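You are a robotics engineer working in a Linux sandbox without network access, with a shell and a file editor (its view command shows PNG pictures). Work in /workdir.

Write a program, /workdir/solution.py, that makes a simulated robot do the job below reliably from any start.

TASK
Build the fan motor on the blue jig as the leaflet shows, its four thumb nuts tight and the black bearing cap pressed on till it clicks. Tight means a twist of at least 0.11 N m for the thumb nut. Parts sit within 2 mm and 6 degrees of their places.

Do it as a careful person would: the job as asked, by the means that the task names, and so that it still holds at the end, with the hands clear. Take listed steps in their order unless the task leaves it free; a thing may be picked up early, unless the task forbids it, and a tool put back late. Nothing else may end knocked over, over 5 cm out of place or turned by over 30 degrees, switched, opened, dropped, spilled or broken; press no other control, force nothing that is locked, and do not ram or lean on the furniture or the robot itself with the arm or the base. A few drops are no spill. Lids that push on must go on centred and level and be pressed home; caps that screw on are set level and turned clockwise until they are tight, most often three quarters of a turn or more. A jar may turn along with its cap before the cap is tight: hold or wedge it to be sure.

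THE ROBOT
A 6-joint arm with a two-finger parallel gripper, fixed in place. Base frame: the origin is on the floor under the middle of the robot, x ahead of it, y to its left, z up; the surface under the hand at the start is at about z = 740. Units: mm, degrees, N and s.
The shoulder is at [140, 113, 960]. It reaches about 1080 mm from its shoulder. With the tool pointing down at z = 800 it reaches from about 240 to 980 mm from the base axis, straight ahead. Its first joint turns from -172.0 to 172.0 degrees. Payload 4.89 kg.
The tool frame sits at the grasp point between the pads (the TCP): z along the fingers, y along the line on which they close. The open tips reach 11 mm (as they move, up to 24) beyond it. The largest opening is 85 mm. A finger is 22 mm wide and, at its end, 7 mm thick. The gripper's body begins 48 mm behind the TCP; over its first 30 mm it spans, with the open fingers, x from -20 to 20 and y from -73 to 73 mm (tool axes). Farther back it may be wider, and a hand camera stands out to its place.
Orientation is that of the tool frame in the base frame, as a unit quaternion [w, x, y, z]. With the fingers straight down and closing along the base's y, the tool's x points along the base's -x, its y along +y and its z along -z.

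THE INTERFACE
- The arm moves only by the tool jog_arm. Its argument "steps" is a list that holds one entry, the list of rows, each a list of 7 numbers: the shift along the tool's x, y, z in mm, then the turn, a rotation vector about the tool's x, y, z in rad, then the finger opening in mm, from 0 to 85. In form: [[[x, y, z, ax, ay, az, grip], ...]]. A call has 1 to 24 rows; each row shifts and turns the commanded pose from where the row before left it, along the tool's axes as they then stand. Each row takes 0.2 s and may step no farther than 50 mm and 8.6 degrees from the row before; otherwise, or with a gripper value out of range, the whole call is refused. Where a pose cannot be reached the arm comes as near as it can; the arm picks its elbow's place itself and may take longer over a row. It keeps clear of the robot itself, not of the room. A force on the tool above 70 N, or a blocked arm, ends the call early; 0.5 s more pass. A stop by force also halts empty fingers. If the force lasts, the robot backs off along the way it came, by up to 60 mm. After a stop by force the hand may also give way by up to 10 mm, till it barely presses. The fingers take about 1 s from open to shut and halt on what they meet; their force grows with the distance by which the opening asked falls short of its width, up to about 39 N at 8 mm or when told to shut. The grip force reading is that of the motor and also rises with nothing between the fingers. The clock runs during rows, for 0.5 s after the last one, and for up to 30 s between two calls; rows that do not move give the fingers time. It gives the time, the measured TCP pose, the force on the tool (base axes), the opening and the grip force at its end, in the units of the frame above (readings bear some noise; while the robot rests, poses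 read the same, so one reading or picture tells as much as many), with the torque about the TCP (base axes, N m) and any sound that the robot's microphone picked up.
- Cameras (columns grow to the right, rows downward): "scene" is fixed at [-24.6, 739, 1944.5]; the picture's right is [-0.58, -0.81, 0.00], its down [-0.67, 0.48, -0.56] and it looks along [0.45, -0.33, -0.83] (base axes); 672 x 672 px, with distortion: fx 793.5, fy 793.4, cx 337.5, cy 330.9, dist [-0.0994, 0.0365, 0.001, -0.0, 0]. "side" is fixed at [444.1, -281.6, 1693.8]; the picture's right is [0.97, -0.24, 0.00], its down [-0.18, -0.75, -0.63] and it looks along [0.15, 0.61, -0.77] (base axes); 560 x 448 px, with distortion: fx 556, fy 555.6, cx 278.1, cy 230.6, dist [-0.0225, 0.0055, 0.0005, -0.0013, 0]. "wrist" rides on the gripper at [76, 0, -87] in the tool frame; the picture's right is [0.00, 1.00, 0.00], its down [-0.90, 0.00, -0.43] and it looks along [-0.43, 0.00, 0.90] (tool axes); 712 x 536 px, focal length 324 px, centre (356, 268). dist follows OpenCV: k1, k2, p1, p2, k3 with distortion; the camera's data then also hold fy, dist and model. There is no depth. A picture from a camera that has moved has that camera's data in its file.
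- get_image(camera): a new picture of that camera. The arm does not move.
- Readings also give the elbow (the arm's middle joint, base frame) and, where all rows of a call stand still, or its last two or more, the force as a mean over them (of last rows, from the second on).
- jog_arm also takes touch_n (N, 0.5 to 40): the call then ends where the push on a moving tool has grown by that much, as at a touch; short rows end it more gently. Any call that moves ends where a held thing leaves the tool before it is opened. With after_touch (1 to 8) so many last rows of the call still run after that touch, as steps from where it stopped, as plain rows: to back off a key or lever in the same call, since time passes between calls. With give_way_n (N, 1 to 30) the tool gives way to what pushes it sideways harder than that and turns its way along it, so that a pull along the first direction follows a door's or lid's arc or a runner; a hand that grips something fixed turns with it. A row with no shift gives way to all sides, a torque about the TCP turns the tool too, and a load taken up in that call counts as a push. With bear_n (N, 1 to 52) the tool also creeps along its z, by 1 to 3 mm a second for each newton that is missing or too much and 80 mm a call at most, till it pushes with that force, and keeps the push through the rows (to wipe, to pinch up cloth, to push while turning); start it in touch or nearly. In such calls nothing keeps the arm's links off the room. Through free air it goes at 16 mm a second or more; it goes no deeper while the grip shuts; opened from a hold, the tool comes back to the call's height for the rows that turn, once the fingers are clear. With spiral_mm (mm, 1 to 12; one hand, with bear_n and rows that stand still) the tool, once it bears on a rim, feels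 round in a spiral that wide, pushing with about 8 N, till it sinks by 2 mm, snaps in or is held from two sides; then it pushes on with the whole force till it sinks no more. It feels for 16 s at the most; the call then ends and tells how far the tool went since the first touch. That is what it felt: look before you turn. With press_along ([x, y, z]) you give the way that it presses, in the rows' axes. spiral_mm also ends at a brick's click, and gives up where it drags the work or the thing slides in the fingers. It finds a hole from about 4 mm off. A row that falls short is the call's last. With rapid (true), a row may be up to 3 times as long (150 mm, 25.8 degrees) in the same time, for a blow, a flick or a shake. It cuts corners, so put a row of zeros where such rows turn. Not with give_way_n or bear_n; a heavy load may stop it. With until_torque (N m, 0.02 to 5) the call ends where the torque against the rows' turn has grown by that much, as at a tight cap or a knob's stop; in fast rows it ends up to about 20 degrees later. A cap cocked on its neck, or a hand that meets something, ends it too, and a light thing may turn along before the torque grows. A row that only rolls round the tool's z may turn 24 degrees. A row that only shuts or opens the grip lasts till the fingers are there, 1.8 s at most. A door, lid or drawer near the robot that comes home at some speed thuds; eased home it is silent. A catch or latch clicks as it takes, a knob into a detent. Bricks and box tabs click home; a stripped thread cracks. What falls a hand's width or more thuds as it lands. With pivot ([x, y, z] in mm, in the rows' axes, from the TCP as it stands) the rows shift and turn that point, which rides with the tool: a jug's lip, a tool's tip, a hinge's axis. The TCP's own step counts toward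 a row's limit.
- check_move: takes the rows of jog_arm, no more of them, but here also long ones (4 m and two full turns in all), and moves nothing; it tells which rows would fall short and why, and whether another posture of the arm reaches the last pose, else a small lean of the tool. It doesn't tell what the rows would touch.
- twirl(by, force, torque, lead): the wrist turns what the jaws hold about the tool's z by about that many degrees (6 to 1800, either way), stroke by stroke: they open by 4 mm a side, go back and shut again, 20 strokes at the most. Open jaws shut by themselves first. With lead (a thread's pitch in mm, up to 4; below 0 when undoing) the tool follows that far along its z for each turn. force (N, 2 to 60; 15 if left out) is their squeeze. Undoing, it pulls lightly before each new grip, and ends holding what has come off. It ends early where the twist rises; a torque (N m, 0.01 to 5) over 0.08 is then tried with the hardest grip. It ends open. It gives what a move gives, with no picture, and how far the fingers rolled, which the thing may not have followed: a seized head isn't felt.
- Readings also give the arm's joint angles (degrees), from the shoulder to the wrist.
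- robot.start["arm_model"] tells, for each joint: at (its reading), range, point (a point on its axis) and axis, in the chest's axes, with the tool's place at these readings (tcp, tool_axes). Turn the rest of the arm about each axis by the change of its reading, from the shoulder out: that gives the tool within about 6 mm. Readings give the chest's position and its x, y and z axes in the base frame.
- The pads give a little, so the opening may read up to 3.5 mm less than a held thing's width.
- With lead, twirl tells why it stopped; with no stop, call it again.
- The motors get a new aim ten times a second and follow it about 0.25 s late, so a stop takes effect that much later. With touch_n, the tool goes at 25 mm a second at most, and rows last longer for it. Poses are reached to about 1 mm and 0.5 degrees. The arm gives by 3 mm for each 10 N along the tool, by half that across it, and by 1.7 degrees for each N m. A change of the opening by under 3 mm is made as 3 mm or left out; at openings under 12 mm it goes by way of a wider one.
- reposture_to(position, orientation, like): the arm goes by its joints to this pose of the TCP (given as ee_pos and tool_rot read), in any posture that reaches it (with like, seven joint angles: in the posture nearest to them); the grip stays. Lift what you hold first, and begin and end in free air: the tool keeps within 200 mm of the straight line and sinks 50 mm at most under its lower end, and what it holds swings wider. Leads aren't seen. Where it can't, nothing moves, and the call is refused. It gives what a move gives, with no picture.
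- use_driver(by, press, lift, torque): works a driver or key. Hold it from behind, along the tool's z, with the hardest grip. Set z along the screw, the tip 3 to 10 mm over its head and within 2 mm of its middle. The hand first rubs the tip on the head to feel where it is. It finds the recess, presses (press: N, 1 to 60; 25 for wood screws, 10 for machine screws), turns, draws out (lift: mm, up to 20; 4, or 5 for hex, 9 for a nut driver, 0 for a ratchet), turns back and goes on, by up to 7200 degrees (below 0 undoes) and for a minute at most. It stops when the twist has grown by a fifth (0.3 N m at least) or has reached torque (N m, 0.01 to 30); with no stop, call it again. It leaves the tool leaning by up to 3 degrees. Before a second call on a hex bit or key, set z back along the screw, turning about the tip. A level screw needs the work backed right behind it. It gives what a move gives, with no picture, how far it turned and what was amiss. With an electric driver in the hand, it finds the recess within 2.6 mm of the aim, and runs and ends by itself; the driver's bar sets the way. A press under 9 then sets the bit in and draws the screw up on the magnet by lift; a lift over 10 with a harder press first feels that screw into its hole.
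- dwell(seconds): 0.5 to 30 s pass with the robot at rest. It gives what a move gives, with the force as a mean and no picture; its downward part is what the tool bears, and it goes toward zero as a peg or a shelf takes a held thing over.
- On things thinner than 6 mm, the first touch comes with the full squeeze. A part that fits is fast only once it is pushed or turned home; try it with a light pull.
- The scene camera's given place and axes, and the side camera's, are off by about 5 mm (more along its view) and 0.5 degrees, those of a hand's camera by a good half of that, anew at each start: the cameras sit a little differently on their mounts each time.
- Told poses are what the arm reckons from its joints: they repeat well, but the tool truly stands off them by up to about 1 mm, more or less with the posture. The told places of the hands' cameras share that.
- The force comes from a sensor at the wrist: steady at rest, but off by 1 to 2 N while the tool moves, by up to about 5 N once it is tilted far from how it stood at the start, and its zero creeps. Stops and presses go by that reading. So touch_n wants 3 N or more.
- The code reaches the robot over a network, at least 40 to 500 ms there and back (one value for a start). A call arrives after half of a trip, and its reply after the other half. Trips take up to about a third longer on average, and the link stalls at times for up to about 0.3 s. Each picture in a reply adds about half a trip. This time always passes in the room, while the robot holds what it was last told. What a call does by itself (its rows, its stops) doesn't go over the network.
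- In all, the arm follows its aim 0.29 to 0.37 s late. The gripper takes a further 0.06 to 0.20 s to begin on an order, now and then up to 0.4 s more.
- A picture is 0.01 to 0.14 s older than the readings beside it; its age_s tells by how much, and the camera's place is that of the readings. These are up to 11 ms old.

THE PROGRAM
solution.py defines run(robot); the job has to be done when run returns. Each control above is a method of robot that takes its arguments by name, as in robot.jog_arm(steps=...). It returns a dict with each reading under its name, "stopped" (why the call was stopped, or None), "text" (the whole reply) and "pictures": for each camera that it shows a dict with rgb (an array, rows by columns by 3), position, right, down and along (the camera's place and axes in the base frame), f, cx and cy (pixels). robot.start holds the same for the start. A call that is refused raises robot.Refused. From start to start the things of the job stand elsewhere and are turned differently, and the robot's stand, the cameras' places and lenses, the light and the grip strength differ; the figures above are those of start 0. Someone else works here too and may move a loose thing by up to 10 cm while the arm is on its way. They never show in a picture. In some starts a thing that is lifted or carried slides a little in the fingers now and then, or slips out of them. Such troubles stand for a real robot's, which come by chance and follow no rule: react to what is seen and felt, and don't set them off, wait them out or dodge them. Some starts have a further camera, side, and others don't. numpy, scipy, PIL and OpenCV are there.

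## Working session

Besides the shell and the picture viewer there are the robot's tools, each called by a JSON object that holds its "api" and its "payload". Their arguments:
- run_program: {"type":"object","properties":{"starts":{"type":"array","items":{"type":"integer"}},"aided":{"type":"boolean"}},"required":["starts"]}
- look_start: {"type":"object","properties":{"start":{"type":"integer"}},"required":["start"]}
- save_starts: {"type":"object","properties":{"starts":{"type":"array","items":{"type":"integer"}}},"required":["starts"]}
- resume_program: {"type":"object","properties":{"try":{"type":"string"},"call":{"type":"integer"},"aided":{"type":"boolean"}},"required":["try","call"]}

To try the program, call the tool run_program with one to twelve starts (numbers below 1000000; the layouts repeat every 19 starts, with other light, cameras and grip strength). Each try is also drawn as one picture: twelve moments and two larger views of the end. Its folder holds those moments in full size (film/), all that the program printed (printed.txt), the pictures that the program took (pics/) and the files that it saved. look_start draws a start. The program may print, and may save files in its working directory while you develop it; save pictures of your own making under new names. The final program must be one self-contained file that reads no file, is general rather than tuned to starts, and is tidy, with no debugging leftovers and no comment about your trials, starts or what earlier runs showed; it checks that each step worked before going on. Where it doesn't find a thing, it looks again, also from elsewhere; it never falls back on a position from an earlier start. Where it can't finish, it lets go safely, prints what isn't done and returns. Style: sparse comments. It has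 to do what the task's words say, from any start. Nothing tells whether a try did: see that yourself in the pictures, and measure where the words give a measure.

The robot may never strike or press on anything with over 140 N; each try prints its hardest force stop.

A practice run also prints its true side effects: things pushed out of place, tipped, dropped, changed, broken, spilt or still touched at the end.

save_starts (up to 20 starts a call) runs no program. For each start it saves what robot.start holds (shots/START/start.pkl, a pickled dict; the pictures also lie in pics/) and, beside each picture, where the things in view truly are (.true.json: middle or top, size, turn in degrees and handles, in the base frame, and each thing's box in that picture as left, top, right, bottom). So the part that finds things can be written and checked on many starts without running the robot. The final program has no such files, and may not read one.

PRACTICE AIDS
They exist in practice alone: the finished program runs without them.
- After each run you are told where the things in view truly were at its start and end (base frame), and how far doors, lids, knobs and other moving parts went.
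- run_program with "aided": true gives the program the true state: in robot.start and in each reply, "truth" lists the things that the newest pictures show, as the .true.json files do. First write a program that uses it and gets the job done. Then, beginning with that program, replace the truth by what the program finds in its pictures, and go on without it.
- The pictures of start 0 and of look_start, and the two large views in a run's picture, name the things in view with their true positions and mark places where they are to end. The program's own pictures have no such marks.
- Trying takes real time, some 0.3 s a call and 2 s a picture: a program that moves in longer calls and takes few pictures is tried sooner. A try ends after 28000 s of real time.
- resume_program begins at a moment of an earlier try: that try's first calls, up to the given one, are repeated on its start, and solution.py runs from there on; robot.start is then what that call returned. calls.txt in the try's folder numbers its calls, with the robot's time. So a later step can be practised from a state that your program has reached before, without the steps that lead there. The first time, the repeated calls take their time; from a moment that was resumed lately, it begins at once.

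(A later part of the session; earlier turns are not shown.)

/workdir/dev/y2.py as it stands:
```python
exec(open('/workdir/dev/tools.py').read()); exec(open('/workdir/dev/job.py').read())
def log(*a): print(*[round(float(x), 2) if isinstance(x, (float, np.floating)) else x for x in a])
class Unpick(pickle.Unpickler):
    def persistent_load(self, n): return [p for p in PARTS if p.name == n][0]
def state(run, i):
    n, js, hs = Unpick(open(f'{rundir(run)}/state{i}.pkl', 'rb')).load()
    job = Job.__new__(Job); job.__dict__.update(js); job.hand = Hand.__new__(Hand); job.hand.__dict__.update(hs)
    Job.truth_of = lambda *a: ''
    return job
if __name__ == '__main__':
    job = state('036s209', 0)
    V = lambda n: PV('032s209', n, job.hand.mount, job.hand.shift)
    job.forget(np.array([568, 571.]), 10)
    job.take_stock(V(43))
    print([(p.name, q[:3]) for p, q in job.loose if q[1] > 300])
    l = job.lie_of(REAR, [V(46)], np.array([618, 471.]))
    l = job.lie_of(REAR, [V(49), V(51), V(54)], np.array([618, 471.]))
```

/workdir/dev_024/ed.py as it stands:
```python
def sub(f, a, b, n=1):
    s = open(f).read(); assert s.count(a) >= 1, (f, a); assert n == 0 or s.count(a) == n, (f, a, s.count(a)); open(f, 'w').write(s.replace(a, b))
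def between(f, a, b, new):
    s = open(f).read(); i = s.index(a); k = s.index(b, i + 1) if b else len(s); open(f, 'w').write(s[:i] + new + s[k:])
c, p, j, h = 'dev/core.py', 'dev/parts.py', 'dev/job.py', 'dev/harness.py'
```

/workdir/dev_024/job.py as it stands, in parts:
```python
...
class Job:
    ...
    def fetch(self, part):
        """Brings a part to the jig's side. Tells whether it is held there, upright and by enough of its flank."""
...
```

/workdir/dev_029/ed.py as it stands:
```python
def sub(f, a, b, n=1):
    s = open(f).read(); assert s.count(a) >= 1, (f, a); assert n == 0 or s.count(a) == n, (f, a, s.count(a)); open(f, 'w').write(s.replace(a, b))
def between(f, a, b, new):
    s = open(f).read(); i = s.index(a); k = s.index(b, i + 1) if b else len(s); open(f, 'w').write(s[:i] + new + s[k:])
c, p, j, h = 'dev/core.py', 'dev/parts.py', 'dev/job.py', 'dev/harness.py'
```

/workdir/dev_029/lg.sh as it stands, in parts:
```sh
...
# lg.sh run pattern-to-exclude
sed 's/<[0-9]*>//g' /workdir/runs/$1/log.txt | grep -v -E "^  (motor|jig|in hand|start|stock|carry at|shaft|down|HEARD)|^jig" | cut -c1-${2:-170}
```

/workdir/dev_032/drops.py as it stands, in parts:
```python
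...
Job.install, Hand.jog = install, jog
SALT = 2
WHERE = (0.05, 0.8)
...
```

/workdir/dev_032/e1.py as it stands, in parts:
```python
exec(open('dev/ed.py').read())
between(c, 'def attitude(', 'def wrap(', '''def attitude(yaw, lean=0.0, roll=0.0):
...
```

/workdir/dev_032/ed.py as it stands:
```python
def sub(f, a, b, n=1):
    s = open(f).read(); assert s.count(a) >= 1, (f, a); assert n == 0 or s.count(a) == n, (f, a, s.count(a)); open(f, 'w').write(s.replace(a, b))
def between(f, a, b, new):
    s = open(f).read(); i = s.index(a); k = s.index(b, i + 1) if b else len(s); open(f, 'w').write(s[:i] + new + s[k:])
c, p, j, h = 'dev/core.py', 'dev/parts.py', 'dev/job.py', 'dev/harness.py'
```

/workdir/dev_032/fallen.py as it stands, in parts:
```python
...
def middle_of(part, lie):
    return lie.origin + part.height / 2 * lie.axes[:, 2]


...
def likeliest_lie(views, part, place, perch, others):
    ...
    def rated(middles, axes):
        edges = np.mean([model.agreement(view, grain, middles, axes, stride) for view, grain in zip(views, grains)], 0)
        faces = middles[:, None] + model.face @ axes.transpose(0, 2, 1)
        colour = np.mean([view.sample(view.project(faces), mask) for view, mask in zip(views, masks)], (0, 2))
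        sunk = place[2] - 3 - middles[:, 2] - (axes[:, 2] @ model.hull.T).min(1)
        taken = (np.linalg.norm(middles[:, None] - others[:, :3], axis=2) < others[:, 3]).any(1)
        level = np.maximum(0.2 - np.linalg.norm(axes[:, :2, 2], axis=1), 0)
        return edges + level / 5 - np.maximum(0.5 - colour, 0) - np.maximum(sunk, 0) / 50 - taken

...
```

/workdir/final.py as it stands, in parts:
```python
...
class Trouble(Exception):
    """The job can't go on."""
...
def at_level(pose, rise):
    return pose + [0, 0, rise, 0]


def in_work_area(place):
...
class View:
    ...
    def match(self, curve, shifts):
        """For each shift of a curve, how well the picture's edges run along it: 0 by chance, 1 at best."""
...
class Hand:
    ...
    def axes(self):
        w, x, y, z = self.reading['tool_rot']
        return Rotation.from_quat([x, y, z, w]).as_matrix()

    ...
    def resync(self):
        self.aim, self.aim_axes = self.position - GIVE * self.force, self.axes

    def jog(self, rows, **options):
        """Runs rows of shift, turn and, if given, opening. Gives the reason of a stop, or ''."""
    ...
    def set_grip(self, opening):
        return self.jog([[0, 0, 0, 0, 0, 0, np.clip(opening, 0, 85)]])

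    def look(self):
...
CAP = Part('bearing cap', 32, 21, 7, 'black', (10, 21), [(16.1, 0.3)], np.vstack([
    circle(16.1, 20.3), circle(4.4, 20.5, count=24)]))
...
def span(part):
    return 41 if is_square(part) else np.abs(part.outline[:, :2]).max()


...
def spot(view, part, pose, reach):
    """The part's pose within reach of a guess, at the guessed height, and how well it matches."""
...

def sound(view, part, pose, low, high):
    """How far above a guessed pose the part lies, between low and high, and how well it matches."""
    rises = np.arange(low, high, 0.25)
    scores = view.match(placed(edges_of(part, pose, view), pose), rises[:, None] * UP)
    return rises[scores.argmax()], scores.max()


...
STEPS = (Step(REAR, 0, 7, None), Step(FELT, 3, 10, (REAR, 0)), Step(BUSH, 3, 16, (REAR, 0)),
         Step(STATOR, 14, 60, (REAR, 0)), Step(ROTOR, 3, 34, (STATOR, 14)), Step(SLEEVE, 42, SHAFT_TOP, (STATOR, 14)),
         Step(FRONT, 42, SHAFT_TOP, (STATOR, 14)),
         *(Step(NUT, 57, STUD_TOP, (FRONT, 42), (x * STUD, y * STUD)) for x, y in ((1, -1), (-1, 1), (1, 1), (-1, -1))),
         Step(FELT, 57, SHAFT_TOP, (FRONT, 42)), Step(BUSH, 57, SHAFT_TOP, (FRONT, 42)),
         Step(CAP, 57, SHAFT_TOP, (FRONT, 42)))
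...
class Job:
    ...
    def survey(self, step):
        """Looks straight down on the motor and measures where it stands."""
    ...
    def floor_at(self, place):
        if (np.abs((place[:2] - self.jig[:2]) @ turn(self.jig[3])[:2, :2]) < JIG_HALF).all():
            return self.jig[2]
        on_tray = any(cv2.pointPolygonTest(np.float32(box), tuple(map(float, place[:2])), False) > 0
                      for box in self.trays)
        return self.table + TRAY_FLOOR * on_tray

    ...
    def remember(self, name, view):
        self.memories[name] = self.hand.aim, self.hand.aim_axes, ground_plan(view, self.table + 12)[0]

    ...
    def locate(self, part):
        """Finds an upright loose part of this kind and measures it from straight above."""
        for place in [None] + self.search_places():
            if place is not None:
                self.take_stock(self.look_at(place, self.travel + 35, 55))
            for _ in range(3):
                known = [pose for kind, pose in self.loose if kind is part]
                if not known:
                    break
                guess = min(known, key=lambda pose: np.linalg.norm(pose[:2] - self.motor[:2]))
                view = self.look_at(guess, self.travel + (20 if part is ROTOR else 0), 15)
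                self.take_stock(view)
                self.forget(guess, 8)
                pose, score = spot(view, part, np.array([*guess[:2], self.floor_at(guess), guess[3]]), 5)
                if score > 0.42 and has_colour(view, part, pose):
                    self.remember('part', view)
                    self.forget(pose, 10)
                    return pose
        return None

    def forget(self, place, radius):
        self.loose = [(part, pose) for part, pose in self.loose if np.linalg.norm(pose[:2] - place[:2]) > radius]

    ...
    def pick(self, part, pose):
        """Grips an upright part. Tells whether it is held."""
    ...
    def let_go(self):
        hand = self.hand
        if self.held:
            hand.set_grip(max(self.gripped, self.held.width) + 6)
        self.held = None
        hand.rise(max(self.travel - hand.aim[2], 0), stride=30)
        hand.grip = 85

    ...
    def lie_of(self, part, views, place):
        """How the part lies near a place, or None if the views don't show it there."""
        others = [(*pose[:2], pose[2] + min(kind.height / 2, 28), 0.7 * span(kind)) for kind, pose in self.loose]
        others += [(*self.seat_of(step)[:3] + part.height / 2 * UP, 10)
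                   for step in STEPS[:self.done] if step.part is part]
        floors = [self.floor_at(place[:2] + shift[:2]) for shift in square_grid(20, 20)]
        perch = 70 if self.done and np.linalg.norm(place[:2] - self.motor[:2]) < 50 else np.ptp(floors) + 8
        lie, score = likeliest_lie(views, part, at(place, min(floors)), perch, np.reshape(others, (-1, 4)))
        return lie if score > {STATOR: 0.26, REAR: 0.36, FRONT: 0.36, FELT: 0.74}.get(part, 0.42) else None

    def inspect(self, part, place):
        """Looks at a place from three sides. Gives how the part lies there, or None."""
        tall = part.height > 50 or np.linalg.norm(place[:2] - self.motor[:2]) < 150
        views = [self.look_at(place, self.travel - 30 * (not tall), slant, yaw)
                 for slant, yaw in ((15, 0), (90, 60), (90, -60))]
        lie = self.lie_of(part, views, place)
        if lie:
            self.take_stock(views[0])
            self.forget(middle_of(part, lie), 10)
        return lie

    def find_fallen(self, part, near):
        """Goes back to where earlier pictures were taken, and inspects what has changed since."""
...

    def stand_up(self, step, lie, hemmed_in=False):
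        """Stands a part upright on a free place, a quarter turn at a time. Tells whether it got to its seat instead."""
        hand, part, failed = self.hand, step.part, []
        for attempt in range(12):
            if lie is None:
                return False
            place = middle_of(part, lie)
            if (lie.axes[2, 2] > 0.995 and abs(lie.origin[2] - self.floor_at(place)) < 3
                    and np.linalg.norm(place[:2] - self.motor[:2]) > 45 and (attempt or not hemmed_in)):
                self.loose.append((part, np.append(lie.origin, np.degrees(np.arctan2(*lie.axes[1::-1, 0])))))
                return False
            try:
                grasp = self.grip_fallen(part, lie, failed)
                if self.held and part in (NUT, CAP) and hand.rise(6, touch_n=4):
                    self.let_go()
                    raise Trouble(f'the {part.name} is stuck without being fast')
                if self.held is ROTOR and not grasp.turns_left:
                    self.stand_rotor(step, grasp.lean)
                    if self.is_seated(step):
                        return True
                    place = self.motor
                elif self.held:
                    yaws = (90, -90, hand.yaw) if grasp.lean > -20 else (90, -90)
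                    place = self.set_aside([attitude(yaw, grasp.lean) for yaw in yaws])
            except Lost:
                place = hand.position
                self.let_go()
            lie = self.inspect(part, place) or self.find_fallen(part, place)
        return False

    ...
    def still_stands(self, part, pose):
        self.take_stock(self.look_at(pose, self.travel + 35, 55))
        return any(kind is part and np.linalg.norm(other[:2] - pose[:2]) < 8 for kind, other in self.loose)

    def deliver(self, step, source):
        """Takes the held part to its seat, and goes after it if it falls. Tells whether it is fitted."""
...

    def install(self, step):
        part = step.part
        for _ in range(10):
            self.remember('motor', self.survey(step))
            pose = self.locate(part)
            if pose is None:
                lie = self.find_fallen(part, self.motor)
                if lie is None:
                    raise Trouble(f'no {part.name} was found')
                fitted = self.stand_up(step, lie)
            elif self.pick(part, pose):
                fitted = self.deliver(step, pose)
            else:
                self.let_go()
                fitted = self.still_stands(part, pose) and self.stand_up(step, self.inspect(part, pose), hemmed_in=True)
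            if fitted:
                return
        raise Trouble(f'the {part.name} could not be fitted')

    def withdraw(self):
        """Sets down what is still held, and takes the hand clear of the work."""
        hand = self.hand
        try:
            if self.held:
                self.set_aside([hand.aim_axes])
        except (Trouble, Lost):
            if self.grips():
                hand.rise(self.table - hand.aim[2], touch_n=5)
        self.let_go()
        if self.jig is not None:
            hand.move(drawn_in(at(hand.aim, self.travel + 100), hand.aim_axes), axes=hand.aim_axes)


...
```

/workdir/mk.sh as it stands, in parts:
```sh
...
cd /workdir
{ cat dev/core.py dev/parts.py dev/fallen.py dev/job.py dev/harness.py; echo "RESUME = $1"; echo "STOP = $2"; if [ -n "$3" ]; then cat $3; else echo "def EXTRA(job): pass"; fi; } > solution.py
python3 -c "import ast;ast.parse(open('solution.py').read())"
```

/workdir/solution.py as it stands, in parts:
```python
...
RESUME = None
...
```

```bash
cd /workdir && python3 - <<'E'
exec(open('dev/ed.py').read())
f='dev/fallen.py'
sub(c, """        return self.jog([[0, 0, 0, 0, 0, 0, np.clip(opening, 0, 85)]])
""", """        \"\"\"Opens or shuts the fingers, and waits till they are there or have met something.\"\"\"
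        opening, before = np.clip(opening, 0, 85), np.inf
        for _ in range(4):
            self.jog([[0, 0, 0, 0, 0, 0, opening]])
            if min(abs(self.opening - opening), abs(self.opening - before)) < 1.5 or self.reading['grasp_force'] > 15:
                return
            before = self.opening
""")
sub(p, """def sound(view""", """def is_plain(part, score):
    \"\"\"Whether a match is too good to come from a part that lies askew.\"\"\"
    return score > (0.56 if part is CAP else 0.7)


def sound(view""")
sub(f, """        taken = (np.linalg.norm(middles[:, None] - others[:, :3], axis=2) < others[:, 3]).any(1)
""", """        bodies = np.stack([middles, faces.mean(1)])[:, :, None]
        taken = (np.linalg.norm(bodies - others[:, :3], axis=3) < others[:, 3]).any((0, 2))
""")
sub(j, """for kind, pose in self.loose]
        others +=""", """for kind, pose in self.loose
                  if np.linalg.norm(pose[:2] - place[:2]) < 120
                  and any(is_plain(kind, spot(view, kind, pose, 3)[1]) for view in views)]
        others +=""")
sub(j, "REAR: 0.36,", "REAR: 0.48,")
sub(j, "self.forget(middle_of(part, lie), 10)", "self.forget(middle_of(part, lie), max(10, 0.7 * span(part)))")
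sub(j, '''"""Finds an upright loose part of this kind and measures it from straight above."""''', '''"""Finds an upright loose part of this kind and measures it from straight above. Gives its pose and match."""''')
sub(j, """                    return pose
        return None
""", """                    return pose, score
        return None, 0.0
""")
sub(j, """    def stand_up(self, step""", """    def is_upright(self, part, lie):
        place = middle_of(part, lie)
        return (lie.axes[2, 2] > 0.995 and abs(lie.origin[2] - self.floor_at(place)) < 3
                and np.linalg.norm(place[:2] - self.motor[:2]) > 45)

    def stand_up(self, step""")
sub(j, """            if (lie.axes[2, 2] > 0.995 and abs(lie.origin[2] - self.floor_at(place)) < 3
                    and np.linalg.norm(place[:2] - self.motor[:2]) > 45 and (attempt or not hemmed_in)):
""", """            if self.is_upright(part, lie) and (attempt or not hemmed_in):
""")
between(j, "    def install(self, step):", "    def withdraw(self):", '''    def fetch(self, step):
        """One go at finding the part and fitting it. Tells whether it is fitted."""
        part = step.part
        pose, score = self.locate(part)
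        if pose is None:
            lie = self.find_fallen(part, self.motor)
            if lie is None:
                raise Trouble(f'no {part.name} was found')
            return self.stand_up(step, lie)
        lie = None if is_plain(part, score) else self.inspect(part, pose)
        if lie and not self.is_upright(part, lie):
            return self.stand_up(step, lie)
        if self.pick(part, pose):
            return self.deliver(step, pose)
        self.let_go()
        if not self.still_stands(part, pose):
            return False
        self.forget(pose, 8)
        return self.stand_up(step, self.inspect(part, pose), hemmed_in=True)

    def install(self, step):
        for _ in range(10):
            self.remember('motor', self.survey(step))
            if self.fetch(step):
                return
        raise Trouble(f'the {step.part.name} could not be fitted')

''')
sub(h, """job.hand.__dict__.update(hs)
""", """job.hand.__dict__.update(hs)
            if len(RESUME) > 2:
                job.hand.reading = robot.start; job.hand.resync(); job.hand.grip = 85
                exec(RESUME[2], globals(), dict(job=job, step=STEPS[job.done]))
""")
E
grep -h -A1 "0.0, 0.0, 0.0, 0.0, 0.0, 0.0, [0-9.]*\]\]\]}" runs/030_start11*/calls.log | grep -A1 "steps': \[\[\[0.0, 0.0, 0.0, 0.0, 0.0, 0.0, [0-9.]*\]\]\]" | grep -o "0.0, [0-9.]*\]\]\]\|gripper_width: [0-9.]*\|grasp_force: [0-9.]*" | paste - - - | awk '{gsub(/\]/,"",$2); k=int($2); d=$4-$2; if (k==0) {a[int($6/5)*5]++} else {b[int(d)" f"int($6/5)*5]++}} END {for (i in a) printf "shut force %s: %d; ", i, a[i]; print ""; for (i in b) printf "d %s: %d; ", i, b[i]}'; python3 dev/y2.py; ./mk.sh "('036_start209',0,'job.forget(np.array([568,571.]),10)')" 1
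```

```text
shut force 15: 11; shut force 20: 3; shut force 25: 15; shut force 30: 21; shut force 35: 20; shut force 40: 30; 
d 0 f0: 155; d 1 f0: 11;   stock [('shie', 685, 657), ('stat', 676, 561), ('ring', 597, 641), ('ring', 558, 693), ('shie', 620, 478)]
[('front end shield', array([685.25, 656.61, 743.9 ])), ('wound stator', array([675.89, 561.13, 743.9 ])), ('felt oil ring', array([597.34, 640.95, 743.9 ])), ('felt oil ring', array([558.06, 692.85, 743.9 ])), ('rear end shield', array([620.26, 478.47, 743.9 ]))]
  lies 1 0.8 [617.31 474.22 781.79] [-0.01 -0.2   0.98] 
  lies 3 0.75 [617.93 472.64 778.72] [-0.02 -0.22  0.98] 
```

{"api": "resume_program", "payload": {"try": "032_start209", "call": 31, "aided": true}}

```text
start 209: the program ran to its end; ended at 182 s after 56 calls; force stops 0; side effects: none; picture: runs/037_start209/film.png
truly, at the start (base frame, mm): motor jig middle [670.0, 365.0, 752.0], turned -90.0 degrees; rear end shield middle [568.0, 571.0, 776.0], turned -95.0 degrees; wound stator middle [676.0, 561.0, 762.0], turned -95.0 degrees; rotor middle [706.0, 120.0, 798.0], turned -90.0 degrees; spacer sleeve middle [706.0, 182.0, 749.0], turned -90.0 degrees; front end shield middle [685.0, 656.0, 754.0], turned -95.0 degrees; felt oil ring middle [558.0, 693.0, 750.0], turned -95.0 degrees; bronze bush middle [640.0, 182.0, 753.0], turned -90.0 degrees; felt oil ring middle [597.0, 641.0, 750.0], turned -95.0 degrees; bronze bush middle [640.0, 120.0, 753.0], turned -90.0 degrees; bearing cap middle [706.0, 58.0, 754.0], turned -90.0 degrees; thumb nut middle [574.0, 182.0, 751.0], turned -90.0 degrees; thumb nut middle [574.0, 120.0, 751.0], turned -90.0 degrees; thumb nut middle [574.0, 58.0, 751.0], turned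 -90.0 degrees; thumb nut middle [640.0, 58.0, 751.0], turned -90.0 degrees; rotor tray middle [640.0, 120.0, 751.0], turned -90.0 degrees
truly, at the end (base frame, mm): motor jig middle [670.0, 365.0, 752.0], turned -90.0 degrees; rear end shield middle [670.0, 365.0, 790.0], turned -90.0 degrees; wound stator middle [676.0, 561.0, 762.0], turned -95.0 degrees; rotor middle [706.0, 120.0, 798.0], turned -90.0 degrees; spacer sleeve middle [706.0, 182.0, 749.0], turned -90.0 degrees; front end shield middle [685.0, 656.0, 754.0], turned -95.0 degrees; felt oil ring middle [558.0, 693.0, 750.0], turned -95.0 degrees; bronze bush middle [640.0, 182.0, 753.0], turned -90.0 degrees; felt oil ring middle [597.0, 641.0, 750.0], turned -95.0 degrees; bronze bush middle [640.0, 120.0, 753.0], turned -90.0 degrees; bearing cap middle [706.0, 58.0, 754.0], turned -90.0 degrees; thumb nut middle [574.0, 182.0, 751.0], turned -90.0 degrees; thumb nut middle [574.0, 120.0, 751.0], turned -90.0 degrees; thumb nut middle [574.0, 58.0, 751.0], turned -90.0 degrees; thumb nut middle [640.0, 58.0, 751.0], turned -90.0 degrees; motor leaflet middle [948.0, 393.0, 873.0], turned -78.0 degrees
OK 1
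```

```bash
cd /workdir && python3 - <<'E'
exec(open('dev/ed.py').read())
sub(c, """            if min(abs(self.opening - opening), abs(self.opening - before)) < 1.5 or self.reading['grasp_force'] > 15:
""", """            pressing = opening < self.opening and self.reading['grasp_force'] > 15
            if pressing or min(abs(self.opening - opening), abs(self.opening - before)) < 1.5:
""")
between('dev/drops.py', "SALT = 2", None, """SALT = 3
WHERE = (0.05, 0.95)
DROPS = lambda key, rng: (0, 1, 3, 6) if key % 2 else (0, 2, 3, 5, 6)
""")
E
./mk.sh None 7 dev/drops.py; sed 's/<[0-9]*>//g' runs/037_start209/log.txt | cut -c1-150 | grep -E "above|lies|grasp|gripped|set down|seated"
```

```text
rear end shield above [619.08 479.38 739.9  -11.7 ] 0.64 [true [617.0, 473.0] foot -17.6 yaw -101.0 tilt 12]
  lies 3 0.83 [618.09 472.65 778.19] [-0.02 -0.21  0.98] [true [617.0, 473.0] foot -17.6 yaw -101.0 tilt 12]
  grasp 10.02 [618.18 474.38 767.57] [78.42 15.    1.42] 80 2.63 0.0
  gripped 0.69  58.0
  set down [574.15 557.14 743.9 ] [90.    2.63  0.  ] [ 0.8  -0.43 -0.31] stopped in row 1: the force on the tool  [true [574.0, 556.0] foot -13.6 yaw
  lies 3 0.83 [574.51 556.72 777.47] [0.01 0.01 1.  ] [true [574.0, 556.0] foot -13.6 yaw -89.0 tilt 0]
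rear end shield above [574.8  556.67 743.9    0.51] 0.97 [true [574.0, 556.0] foot -13.6 yaw -89.0 tilt 0]
  gripped 58.0 30.4 [-0.87  0.23 27.09] 0.54
  seated [0. 0. 1.] 0.89 3 [true [670.0, 365.0] foot 0.4 yaw -90.0 tilt 0]
```

{"api": "run_program", "payload": {"starts": [300,301,302,303,304,305,306,307,308,309], "aided": true}}

```text
start 300: the program ran to its end; ended at 575 s after 354 calls; force stops 0; side effects: none; picture: runs/038_start300/film.png
truly, at the start (base frame, mm): motor jig middle [820.0, 215.0, 752.0], turned -90.0 degrees; rear end shield middle [708.0, 419.0, 776.0], turned -98.0 degrees; wound stator middle [815.0, 404.0, 762.0], turned -98.0 degrees; rotor middle [856.0, -30.0, 798.0], turned -90.0 degrees; spacer sleeve middle [856.0, 32.0, 749.0], turned -90.0 degrees; front end shield middle [828.0, 499.0, 754.0], turned -98.0 degrees; felt oil ring middle [703.0, 541.0, 750.0], turned -98.0 degrees; bronze bush middle [790.0, 32.0, 753.0], turned -90.0 degrees; felt oil ring middle [740.0, 488.0, 750.0], turned -98.0 degrees; bronze bush middle [790.0, -30.0, 753.0], turned -90.0 degrees; bearing cap middle [856.0, -92.0, 754.0], turned -90.0 degrees; thumb nut middle [724.0, 32.0, 751.0], turned -90.0 degrees; thumb nut middle [724.0, -30.0, 751.0], turned -90.0 degrees; thumb nut middle [724.0, -92.0, 751.0], turned -90.0 degrees; thumb nut middle [790.0, -92.0, 751.0], turned -90.0 degrees; rotor tray middle [790.0, -30.0, 751.0], turned -90.0 degrees
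truly, at the end (base frame, mm): motor jig middle [820.0, 215.0, 752.0], turned -90.0 degrees; rear end shield middle [820.0, 215.0, 790.0], turned 90.0 degrees; wound stator middle [819.0, 216.0, 790.0], turned -90.0 degrees; rotor middle [820.0, 216.0, 815.0], turned -90.0 degrees; spacer sleeve middle [819.0, 216.0, 806.0], turned -90.0 degrees; front end shield middle [796.0, 457.0, 773.0], turned -90.0 degrees; felt oil ring middle [703.0, 541.0, 750.0], turned -98.0 degrees; bronze bush middle [790.0, -30.0, 753.0], turned -90.0 degrees; bearing cap middle [856.0, -92.0, 754.0], turned -90.0 degrees; thumb nut middle [724.0, 32.0, 751.0], turned -90.0 degrees; thumb nut middle [724.0, -30.0, 751.0], turned -90.0 degrees; thumb nut middle [724.0, -92.0, 751.0], turned -90.0 degrees; thumb nut middle [790.0, -92.0, 751.0], turned -90.0 degrees; motor casting tray middle [768.0, 459.0, 746.0], turned -98.0 degrees; orange t-shirt middle [778.0, 720.0, 769.0], its own corners (two of the hem, then the upper outer ends) [[779.0, 634.0, 746.0], [811.0, 718.0, 758.0], [679.0, 697.0, 745.0], [852.0, 704.0, 745.0]], the middle of its top edge [691.0, 785.0, 747.0], 19% lying open; grey laundry basket middle [775.0, 727.0, 770.0], turned -90.0 degrees
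FAIL 6 Trouble('the arm could not get to where it had to go')

start 301: the program ran to its end; ended at 577 s after 210 calls; force stops 0; side effects: none; picture: runs/038_start301/film.png
truly, at the start (base frame, mm): motor jig middle [670.0, 265.0, 752.0], turned -90.0 degrees; rear end shield middle [564.0, 483.0, 776.0], turned -95.0 degrees; wound stator middle [672.0, 474.0, 762.0], turned -95.0 degrees; rotor middle [706.0, 20.0, 798.0], turned -90.0 degrees; spacer sleeve middle [706.0, 82.0, 749.0], turned -90.0 degrees; front end shield middle [679.0, 570.0, 754.0], turned -95.0 degrees; felt oil ring middle [552.0, 604.0, 750.0], turned -95.0 degrees; bronze bush middle [640.0, 82.0, 753.0], turned -90.0 degrees; felt oil ring middle [592.0, 553.0, 750.0], turned -95.0 degrees; bronze bush middle [640.0, 20.0, 753.0], turned -90.0 degrees; bearing cap middle [706.0, -42.0, 754.0], turned -90.0 degrees; thumb nut middle [574.0, 82.0, 751.0], turned -90.0 degrees; thumb nut middle [574.0, 20.0, 751.0], turned -90.0 degrees; thumb nut middle [574.0, -42.0, 751.0], turned -90.0 degrees; thumb nut middle [640.0, -42.0, 751.0], turned -90.0 degrees; motor casting tray middle [622.0, 526.0, 746.0], turned -95.0 degrees
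truly, at the end (base frame, mm): motor jig middle [670.0, 265.0, 752.0], turned -90.0 degrees; rear end shield middle [668.0, 265.0, 794.0], turned -180.0 degrees; wound stator middle [672.0, 474.0, 762.0], turned -95.0 degrees; rotor middle [706.0, 20.0, 798.0], turned -90.0 degrees; spacer sleeve middle [706.0, 82.0, 749.0], turned -90.0 degrees; front end shield middle [679.0, 570.0, 754.0], turned -95.0 degrees; felt oil ring middle [552.0, 604.0, 750.0], turned -95.0 degrees; bronze bush middle [640.0, 82.0, 753.0], turned -90.0 degrees; felt oil ring middle [609.0, 457.0, 750.0], turned -149.0 degrees; bronze bush middle [640.0, 20.0, 753.0], turned -90.0 degrees; bearing cap middle [706.0, -42.0, 754.0], turned -90.0 degrees; thumb nut middle [574.0, 82.0, 751.0], turned -90.0 degrees; thumb nut middle [574.0, 20.0, 751.0], turned -90.0 degrees; thumb nut middle [574.0, -42.0, 751.0], turned -90.0 degrees; thumb nut middle [640.0, -42.0, 751.0], turned -90.0 degrees; motor casting tray middle [622.0, 526.0, 746.0], turned -95.0 degrees
FAIL 1 Trouble('the felt oil ring would not go into its place')

start 302: the program ran to its end; ended at 3318 s after 1317 calls; force stops 0; side effects: none; picture: runs/038_start302/film.png
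truly, at the start (base frame, mm): motor jig middle [620.0, 215.0, 752.0], turned -90.0 degrees; rear end shield middle [520.0, 431.0, 776.0], turned -95.0 degrees; wound stator middle [627.0, 422.0, 762.0], turned -95.0 degrees; rotor middle [656.0, -30.0, 798.0], turned -90.0 degrees; spacer sleeve middle [656.0, 32.0, 749.0], turned -90.0 degrees; front end shield middle [636.0, 517.0, 754.0], turned -95.0 degrees; felt oil ring middle [509.0, 553.0, 750.0], turned -95.0 degrees; bronze bush middle [590.0, 32.0, 753.0], turned -90.0 degrees; felt oil ring middle [548.0, 501.0, 750.0], turned -95.0 degrees; bronze bush middle [590.0, -30.0, 753.0], turned -90.0 degrees; bearing cap middle [656.0, -92.0, 754.0], turned -90.0 degrees; thumb nut middle [524.0, 32.0, 751.0], turned -90.0 degrees; thumb nut middle [524.0, -30.0, 751.0], turned -90.0 degrees; thumb nut middle [524.0, -92.0, 751.0], turned -90.0 degrees; thumb nut middle [590.0, -92.0, 751.0], turned -90.0 degrees; rotor tray middle [590.0, -30.0, 751.0], turned -90.0 degrees
truly, at the end (base frame, mm): motor jig middle [618.0, 217.0, 752.0], turned -92.0 degrees; rear end shield middle [501.0, 194.0, 767.0], turned 180.0 degrees; wound stator middle [543.0, 411.0, 773.0], turned 150.0 degrees; rotor middle [744.0, 304.0, 757.0], turned 33.0 degrees; spacer sleeve middle [604.0, 218.0, 765.0], turned 11.0 degrees; front end shield middle [609.0, 417.0, 754.0], turned -93.0 degrees; felt oil ring middle [508.0, 553.0, 750.0], turned -95.0 degrees; bronze bush middle [814.0, 21.0, 748.0], turned 37.0 degrees; felt oil ring middle [801.0, 84.0, 751.0], turned 142.0 degrees; bronze bush middle [590.0, -30.0, 753.0], turned -90.0 degrees; bearing cap middle [656.0, -92.0, 754.0], turned -90.0 degrees; thumb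 nut middle [524.0, 32.0, 751.0], turned -90.0 degrees; thumb nut middle [524.0, -30.0, 751.0], turned -90.0 degrees; thumb nut middle [524.0, -92.0, 751.0], turned -90.0 degrees; thumb nut middle [590.0, -92.0, 751.0], turned -90.0 degrees; motor casting tray middle [577.0, 475.0, 746.0], turned -95.0 degrees
FAIL 6 Trouble('the front end shield could not be fitted')

start 303: the program ran to its end; ended at 1115 s after 565 calls; force stops 0; side effects: none; picture: runs/038_start303/film.png
truly, at the start (base frame, mm): motor jig middle [770.0, 265.0, 752.0], turned -90.0 degrees; rear end shield middle [667.0, 468.0, 776.0], turned -101.0 degrees; wound stator middle [773.0, 448.0, 762.0], turned -101.0 degrees; rotor middle [804.0, 18.0, 798.0], turned -88.0 degrees; spacer sleeve middle [802.0, 79.0, 749.0], turned -88.0 degrees; front end shield middle [790.0, 543.0, 754.0], turned -101.0 degrees; felt oil ring middle [667.0, 590.0, 750.0], turned -101.0 degrees; bronze bush middle [736.0, 77.0, 753.0], turned -88.0 degrees; felt oil ring middle [701.0, 535.0, 750.0], turned -101.0 degrees; bronze bush middle [738.0, 15.0, 753.0], turned -88.0 degrees; bearing cap middle [806.0, -44.0, 754.0], turned -88.0 degrees; thumb nut middle [670.0, 75.0, 751.0], turned -88.0 degrees; thumb nut middle [672.0, 13.0, 751.0], turned -88.0 degrees; thumb nut middle [674.0, -49.0, 751.0], turned -88.0 degrees; thumb nut middle [740.0, -47.0, 751.0], turned -88.0 degrees; rotor tray middle [738.0, 15.0, 751.0], turned -88.0 degrees
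truly, at the end (base frame, mm): motor jig middle [770.0, 277.0, 752.0], turned -95.0 degrees; rear end shield middle [655.0, 242.0, 782.0], turned -6.0 degrees; wound stator middle [636.0, 315.0, 769.0], turned -26.0 degrees; rotor middle [694.0, 159.0, 757.0], turned 68.0 degrees; spacer sleeve middle [618.0, 494.0, 752.0], turned 77.0 degrees; front end shield middle [790.0, 521.0, 754.0], turned -100.0 degrees; felt oil ring middle [667.0, 590.0, 750.0], turned -101.0 degrees; bronze bush middle [936.0, 186.0, 748.0], turned 77.0 degrees; felt oil ring middle [895.0, 185.0, 751.0], turned -159.0 degrees; bronze bush middle [738.0, 15.0, 753.0], turned -88.0 degrees; bearing cap middle [806.0, -44.0, 754.0], turned -88.0 degrees; thumb nut middle [670.0, 75.0, 751.0], turned -88.0 degrees; thumb nut middle [672.0, 13.0, 751.0], turned -88.0 degrees; thumb nut middle [674.0, -49.0, 751.0], turned -88.0 degrees; thumb nut middle [740.0, -47.0, 751.0], turned -88.0 degrees; motor leaflet middle [1068.0, 286.0, 873.0], turned -83.0 degrees
FAIL 6 Trouble('the arm could not get to where it had to go')

start 304: the program ran to its end; ended at 1700 s after 628 calls; force stops 0; side effects: none; picture: runs/038_start304/film.png
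truly, at the start (base frame, mm): motor jig middle [670.0, 365.0, 752.0], turned -90.0 degrees; rear end shield middle [568.0, 571.0, 776.0], turned -95.0 degrees; wound stator middle [676.0, 561.0, 762.0], turned -95.0 degrees; rotor middle [706.0, 120.0, 798.0], turned -90.0 degrees; spacer sleeve middle [706.0, 182.0, 749.0], turned -90.0 degrees; front end shield middle [685.0, 656.0, 754.0], turned -95.0 degrees; felt oil ring middle [558.0, 693.0, 750.0], turned -95.0 degrees; bronze bush middle [640.0, 182.0, 753.0], turned -90.0 degrees; felt oil ring middle [597.0, 641.0, 750.0], turned -95.0 degrees; bronze bush middle [640.0, 120.0, 753.0], turned -90.0 degrees; bearing cap middle [706.0, 58.0, 754.0], turned -90.0 degrees; thumb nut middle [574.0, 182.0, 751.0], turned -90.0 degrees; thumb nut middle [574.0, 120.0, 751.0], turned -90.0 degrees; thumb nut middle [574.0, 58.0, 751.0], turned -90.0 degrees; thumb nut middle [640.0, 58.0, 751.0], turned -90.0 degrees; rotor tray middle [640.0, 120.0, 751.0], turned -90.0 degrees
truly, at the end (base frame, mm): motor jig middle [670.0, 365.0, 752.0], turned -90.0 degrees; rear end shield middle [670.0, 365.0, 790.0], turned -90.0 degrees; wound stator middle [679.0, 526.0, 762.0], turned -103.0 degrees; rotor middle [706.0, 120.0, 798.0], turned -90.0 degrees; spacer sleeve middle [706.0, 182.0, 749.0], turned -90.0 degrees; front end shield middle [685.0, 656.0, 754.0], turned -95.0 degrees; felt oil ring middle [558.0, 692.0, 750.0], turned -95.0 degrees; bronze bush middle [670.0, 365.0, 770.0], turned 162.0 degrees; felt oil ring middle [670.0, 365.0, 767.0], turned -97.0 degrees; bronze bush middle [640.0, 120.0, 753.0], turned -90.0 degrees; bearing cap middle [706.0, 58.0, 754.0], turned -90.0 degrees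; thumb nut middle [574.0, 182.0, 751.0], turned -90.0 degrees; thumb nut middle [574.0, 120.0, 751.0], turned -90.0 degrees; thumb nut middle [574.0, 58.0, 751.0], turned -90.0 degrees; thumb nut middle [640.0, 58.0, 751.0], turned -90.0 degrees; motor casting tray middle [627.0, 614.0, 746.0], turned -95.0 degrees
FAIL 3 Trouble('the arm could not get to where it had to go')

start 305: the program ran to its end; ended at 1464 s after 677 calls; force stops 0; side effects: none; picture: runs/038_start305/film.png
truly, at the start (base frame, mm): motor jig middle [720.0, 265.0, 752.0], turned -90.0 degrees; rear end shield middle [630.0, 461.0, 776.0], turned -93.0 degrees; wound stator middle [738.0, 456.0, 762.0], turned -93.0 degrees; rotor middle [756.0, 20.0, 798.0], turned -90.0 degrees; spacer sleeve middle [756.0, 82.0, 749.0], turned -90.0 degrees; front end shield middle [743.0, 552.0, 754.0], turned -93.0 degrees; felt oil ring middle [614.0, 582.0, 750.0], turned -93.0 degrees; bronze bush middle [690.0, 82.0, 753.0], turned -90.0 degrees; felt oil ring middle [656.0, 532.0, 750.0], turned -93.0 degrees; bronze bush middle [690.0, 20.0, 753.0], turned -90.0 degrees; bearing cap middle [756.0, -42.0, 754.0], turned -90.0 degrees; thumb nut middle [624.0, 82.0, 751.0], turned -90.0 degrees; thumb nut middle [624.0, 20.0, 751.0], turned -90.0 degrees; thumb nut middle [624.0, -42.0, 751.0], turned -90.0 degrees; thumb nut middle [690.0, -42.0, 751.0], turned -90.0 degrees; motor casting tray middle [687.0, 506.0, 746.0], turned -93.0 degrees
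truly, at the end (base frame, mm): motor jig middle [720.0, 265.0, 752.0], turned -90.0 degrees; rear end shield middle [601.0, 261.0, 767.0], turned -180.0 degrees; wound stator middle [636.0, 432.0, 773.0], turned -1.0 degrees; rotor middle [906.0, 287.0, 757.0], turned -175.0 degrees; spacer sleeve middle [579.0, 142.0, 748.0], turned -90.0 degrees; front end shield middle [742.0, 537.0, 754.0], turned -92.0 degrees; felt oil ring middle [614.0, 581.0, 750.0], turned -93.0 degrees; bronze bush middle [786.0, 199.0, 749.0], turned -142.0 degrees; felt oil ring middle [786.0, 199.0, 752.0], turned -136.0 degrees; bronze bush middle [690.0, 20.0, 753.0], turned -90.0 degrees; bearing cap middle [756.0, -42.0, 754.0], turned -90.0 degrees; thumb nut middle [624.0, 82.0, 751.0], turned -90.0 degrees; thumb nut middle [624.0, 20.0, 751.0], turned -90.0 degrees; thumb nut middle [624.0, -42.0, 751.0], turned -90.0 degrees; thumb nut middle [690.0, -42.0, 751.0], turned -90.0 degrees; motor leaflet middle [1020.0, 281.0, 873.0], turned -86.0 degrees
FAIL 6 Trouble('the arm could not get to where it had to go')

start 306: the program ran to its end; ended at 1530 s after 695 calls; force stops 0; side effects: none; picture: runs/038_start306/film.png
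truly, at the start (base frame, mm): motor jig middle [670.0, 265.0, 752.0], turned -90.0 degrees; rear end shield middle [585.0, 451.0, 776.0], turned -84.0 degrees; wound stator middle [693.0, 462.0, 762.0], turned -84.0 degrees; rotor middle [706.0, 20.0, 798.0], turned -90.0 degrees; spacer sleeve middle [706.0, 82.0, 749.0], turned -90.0 degrees; front end shield middle [683.0, 558.0, 754.0], turned -84.0 degrees; felt oil ring middle [551.0, 568.0, 750.0], turned -84.0 degrees; bronze bush middle [640.0, 82.0, 753.0], turned -90.0 degrees; felt oil ring middle [600.0, 525.0, 750.0], turned -84.0 degrees; bronze bush middle [640.0, 20.0, 753.0], turned -90.0 degrees; bearing cap middle [706.0, -42.0, 754.0], turned -90.0 degrees; thumb nut middle [574.0, 82.0, 751.0], turned -90.0 degrees; thumb nut middle [574.0, 20.0, 751.0], turned -90.0 degrees; thumb nut middle [574.0, -42.0, 751.0], turned -90.0 degrees; thumb nut middle [640.0, -42.0, 751.0], turned -90.0 degrees; rotor tray middle [640.0, 20.0, 751.0], turned -90.0 degrees
truly, at the end (base frame, mm): motor jig middle [670.0, 265.0, 752.0], turned -90.0 degrees; rear end shield middle [670.0, 265.0, 790.0], turned -89.0 degrees; wound stator middle [670.0, 266.0, 790.0], turned -89.0 degrees; rotor middle [670.0, 265.0, 815.0], turned -89.0 degrees; spacer sleeve middle [670.0, 265.0, 806.0], turned -89.0 degrees; front end shield middle [670.0, 265.0, 810.0], turned -89.0 degrees; felt oil ring middle [551.0, 568.0, 750.0], turned -84.0 degrees; bronze bush middle [670.0, 266.0, 770.0], turned -89.0 degrees; felt oil ring middle [670.0, 265.0, 767.0], turned -82.0 degrees; bronze bush middle [640.0, 20.0, 753.0], turned -90.0 degrees; bearing cap middle [706.0, -42.0, 754.0], turned -90.0 degrees; thumb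 nut middle [574.0, 82.0, 751.0], turned -90.0 degrees; thumb nut middle [574.0, 20.0, 751.0], turned -90.0 degrees; thumb nut middle [574.0, -42.0, 751.0], turned -90.0 degrees; thumb nut middle [640.0, -42.0, 751.0], turned -90.0 degrees; motor leaflet middle [982.0, 244.0, 873.0], turned -91.0 degrees
OK 7

start 307: the program ran to its end; ended at 909 s after 441 calls; force stops 0; side effects: none; picture: runs/038_start307/film.png
truly, at the start (base frame, mm): motor jig middle [670.0, 215.0, 752.0], turned -90.0 degrees; rear end shield middle [579.0, 426.0, 776.0], turned -95.0 degrees; wound stator middle [686.0, 417.0, 762.0], turned -95.0 degrees; rotor middle [706.0, -30.0, 798.0], turned -90.0 degrees; spacer sleeve middle [706.0, 32.0, 749.0], turned -90.0 degrees; front end shield middle [694.0, 513.0, 754.0], turned -95.0 degrees; felt oil ring middle [566.0, 547.0, 750.0], turned -95.0 degrees; bronze bush middle [640.0, 32.0, 753.0], turned -90.0 degrees; felt oil ring middle [606.0, 496.0, 750.0], turned -95.0 degrees; bronze bush middle [640.0, -30.0, 753.0], turned -90.0 degrees; bearing cap middle [706.0, -92.0, 754.0], turned -90.0 degrees; thumb nut middle [574.0, 32.0, 751.0], turned -90.0 degrees; thumb nut middle [574.0, -30.0, 751.0], turned -90.0 degrees; thumb nut middle [574.0, -92.0, 751.0], turned -90.0 degrees; thumb nut middle [640.0, -92.0, 751.0], turned -90.0 degrees; motor casting tray middle [636.0, 469.0, 746.0], turned -95.0 degrees
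truly, at the end (base frame, mm): motor jig middle [670.0, 215.0, 752.0], turned -90.0 degrees; rear end shield middle [670.0, 215.0, 790.0], turned -90.0 degrees; wound stator middle [670.0, 215.0, 790.0], turned 180.0 degrees; rotor middle [671.0, 215.0, 815.0], turned -90.0 degrees; spacer sleeve middle [670.0, 215.0, 806.0], turned 106.0 degrees; front end shield middle [670.0, 215.0, 810.0], turned -90.0 degrees; felt oil ring middle [566.0, 547.0, 750.0], turned -95.0 degrees; bronze bush middle [671.0, 215.0, 770.0], turned 29.0 degrees; felt oil ring middle [671.0, 215.0, 767.0], turned -95.0 degrees; bronze bush middle [640.0, -30.0, 753.0], turned -90.0 degrees; bearing cap middle [706.0, -92.0, 754.0], turned -90.0 degrees; thumb nut middle [574.0, 32.0, 751.0], turned -90.0 degrees; thumb nut middle [574.0, -30.0, 751.0], turned -90.0 degrees; thumb nut middle [574.0, -92.0, 751.0], turned -90.0 degrees; thumb nut middle [640.0, -92.0, 751.0], turned -90.0 degrees; motor leaflet middle [976.0, 235.0, 873.0], turned -95.0 degrees
OK 7

start 308: the program ran to its end; ended at 624 s after 389 calls; force stops 0; side effects: none; picture: runs/038_start308/film.png
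truly, at the start (base frame, mm): motor jig middle [820.0, 315.0, 752.0], turned -90.0 degrees; rear end shield middle [712.0, 512.0, 776.0], turned -102.0 degrees; wound stator middle [817.0, 488.0, 762.0], turned -102.0 degrees; rotor middle [856.0, 70.0, 798.0], turned -90.0 degrees; spacer sleeve middle [856.0, 132.0, 749.0], turned -90.0 degrees; front end shield middle [838.0, 582.0, 754.0], turned -102.0 degrees; felt oil ring middle [716.0, 634.0, 750.0], turned -102.0 degrees; bronze bush middle [790.0, 132.0, 753.0], turned -90.0 degrees; felt oil ring middle [749.0, 577.0, 750.0], turned -102.0 degrees; bronze bush middle [790.0, 70.0, 753.0], turned -90.0 degrees; bearing cap middle [856.0, 8.0, 754.0], turned -90.0 degrees; thumb nut middle [724.0, 132.0, 751.0], turned -90.0 degrees; thumb nut middle [724.0, 70.0, 751.0], turned -90.0 degrees; thumb nut middle [724.0, 8.0, 751.0], turned -90.0 degrees; thumb nut middle [790.0, 8.0, 751.0], turned -90.0 degrees
truly, at the end (base frame, mm): motor jig middle [820.0, 315.0, 752.0], turned -90.0 degrees; rear end shield middle [820.0, 315.0, 790.0], turned -90.0 degrees; wound stator middle [820.0, 316.0, 790.0], turned -90.0 degrees; rotor middle [820.0, 315.0, 815.0], turned -90.0 degrees; spacer sleeve middle [820.0, 316.0, 806.0], turned 44.0 degrees; front end shield middle [820.0, 316.0, 810.0], turned -90.0 degrees; felt oil ring middle [716.0, 634.0, 750.0], turned -102.0 degrees; bronze bush middle [820.0, 315.0, 770.0], turned -170.0 degrees; felt oil ring middle [820.0, 316.0, 767.0], turned -111.0 degrees; bronze bush middle [790.0, 70.0, 753.0], turned -90.0 degrees; bearing cap middle [856.0, 8.0, 754.0], turned -90.0 degrees; thumb nut middle [724.0, 132.0, 751.0], turned -90.0 degrees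; thumb nut middle [724.0, 70.0, 751.0], turned -90.0 degrees; thumb nut middle [724.0, 8.0, 751.0], turned -90.0 degrees; thumb nut middle [790.0, 8.0, 751.0], turned -90.0 degrees; motor casting tray middle [775.0, 547.0, 746.0], turned -102.0 degrees
OK 7

start 309: the program ran to its end; ended at 738 s after 358 calls; force stops 0; side effects: none; picture: runs/038_start309/film.png
truly, at the start (base frame, mm): motor jig middle [820.0, 315.0, 752.0], turned -90.0 degrees; rear end shield middle [730.0, 513.0, 776.0], turned -86.0 degrees; wound stator middle [837.0, 519.0, 762.0], turned -86.0 degrees; rotor middle [856.0, 70.0, 798.0], turned -90.0 degrees; spacer sleeve middle [856.0, 132.0, 749.0], turned -90.0 degrees; front end shield middle [831.0, 615.0, 754.0], turned -86.0 degrees; felt oil ring middle [700.0, 631.0, 750.0], turned -86.0 degrees; bronze bush middle [790.0, 132.0, 753.0], turned -90.0 degrees; felt oil ring middle [747.0, 586.0, 750.0], turned -86.0 degrees; bronze bush middle [790.0, 70.0, 753.0], turned -90.0 degrees; bearing cap middle [856.0, 8.0, 754.0], turned -90.0 degrees; thumb nut middle [724.0, 132.0, 751.0], turned -90.0 degrees; thumb nut middle [724.0, 70.0, 751.0], turned -90.0 degrees; thumb nut middle [724.0, 8.0, 751.0], turned -90.0 degrees; thumb nut middle [790.0, 8.0, 751.0], turned -90.0 degrees; rotor tray middle [790.0, 70.0, 751.0], turned -90.0 degrees
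truly, at the end (base frame, mm): motor jig middle [820.0, 315.0, 752.0], turned -90.0 degrees; rear end shield middle [820.0, 315.0, 790.0], turned -90.0 degrees; wound stator middle [791.0, 500.0, 762.0], turned -86.0 degrees; rotor middle [856.0, 70.0, 798.0], turned -90.0 degrees; spacer sleeve middle [856.0, 132.0, 749.0], turned -90.0 degrees; front end shield middle [831.0, 615.0, 754.0], turned -86.0 degrees; felt oil ring middle [700.0, 631.0, 750.0], turned -86.0 degrees; bronze bush middle [820.0, 315.0, 770.0], turned -89.0 degrees; felt oil ring middle [820.0, 315.0, 767.0], turned -86.0 degrees; bronze bush middle [790.0, 70.0, 753.0], turned -90.0 degrees; bearing cap middle [856.0, 8.0, 754.0], turned -90.0 degrees; thumb nut middle [724.0, 132.0, 751.0], turned -90.0 degrees; thumb nut middle [724.0, 70.0, 751.0], turned -90.0 degrees; thumb nut middle [724.0, 8.0, 751.0], turned -90.0 degrees; thumb nut middle [790.0, 8.0, 751.0], turned -90.0 degrees; motor casting tray middle [780.0, 564.0, 746.0], turned -86.0 degrees
FAIL 3 Trouble('the wound stator has fallen out of reach')
```

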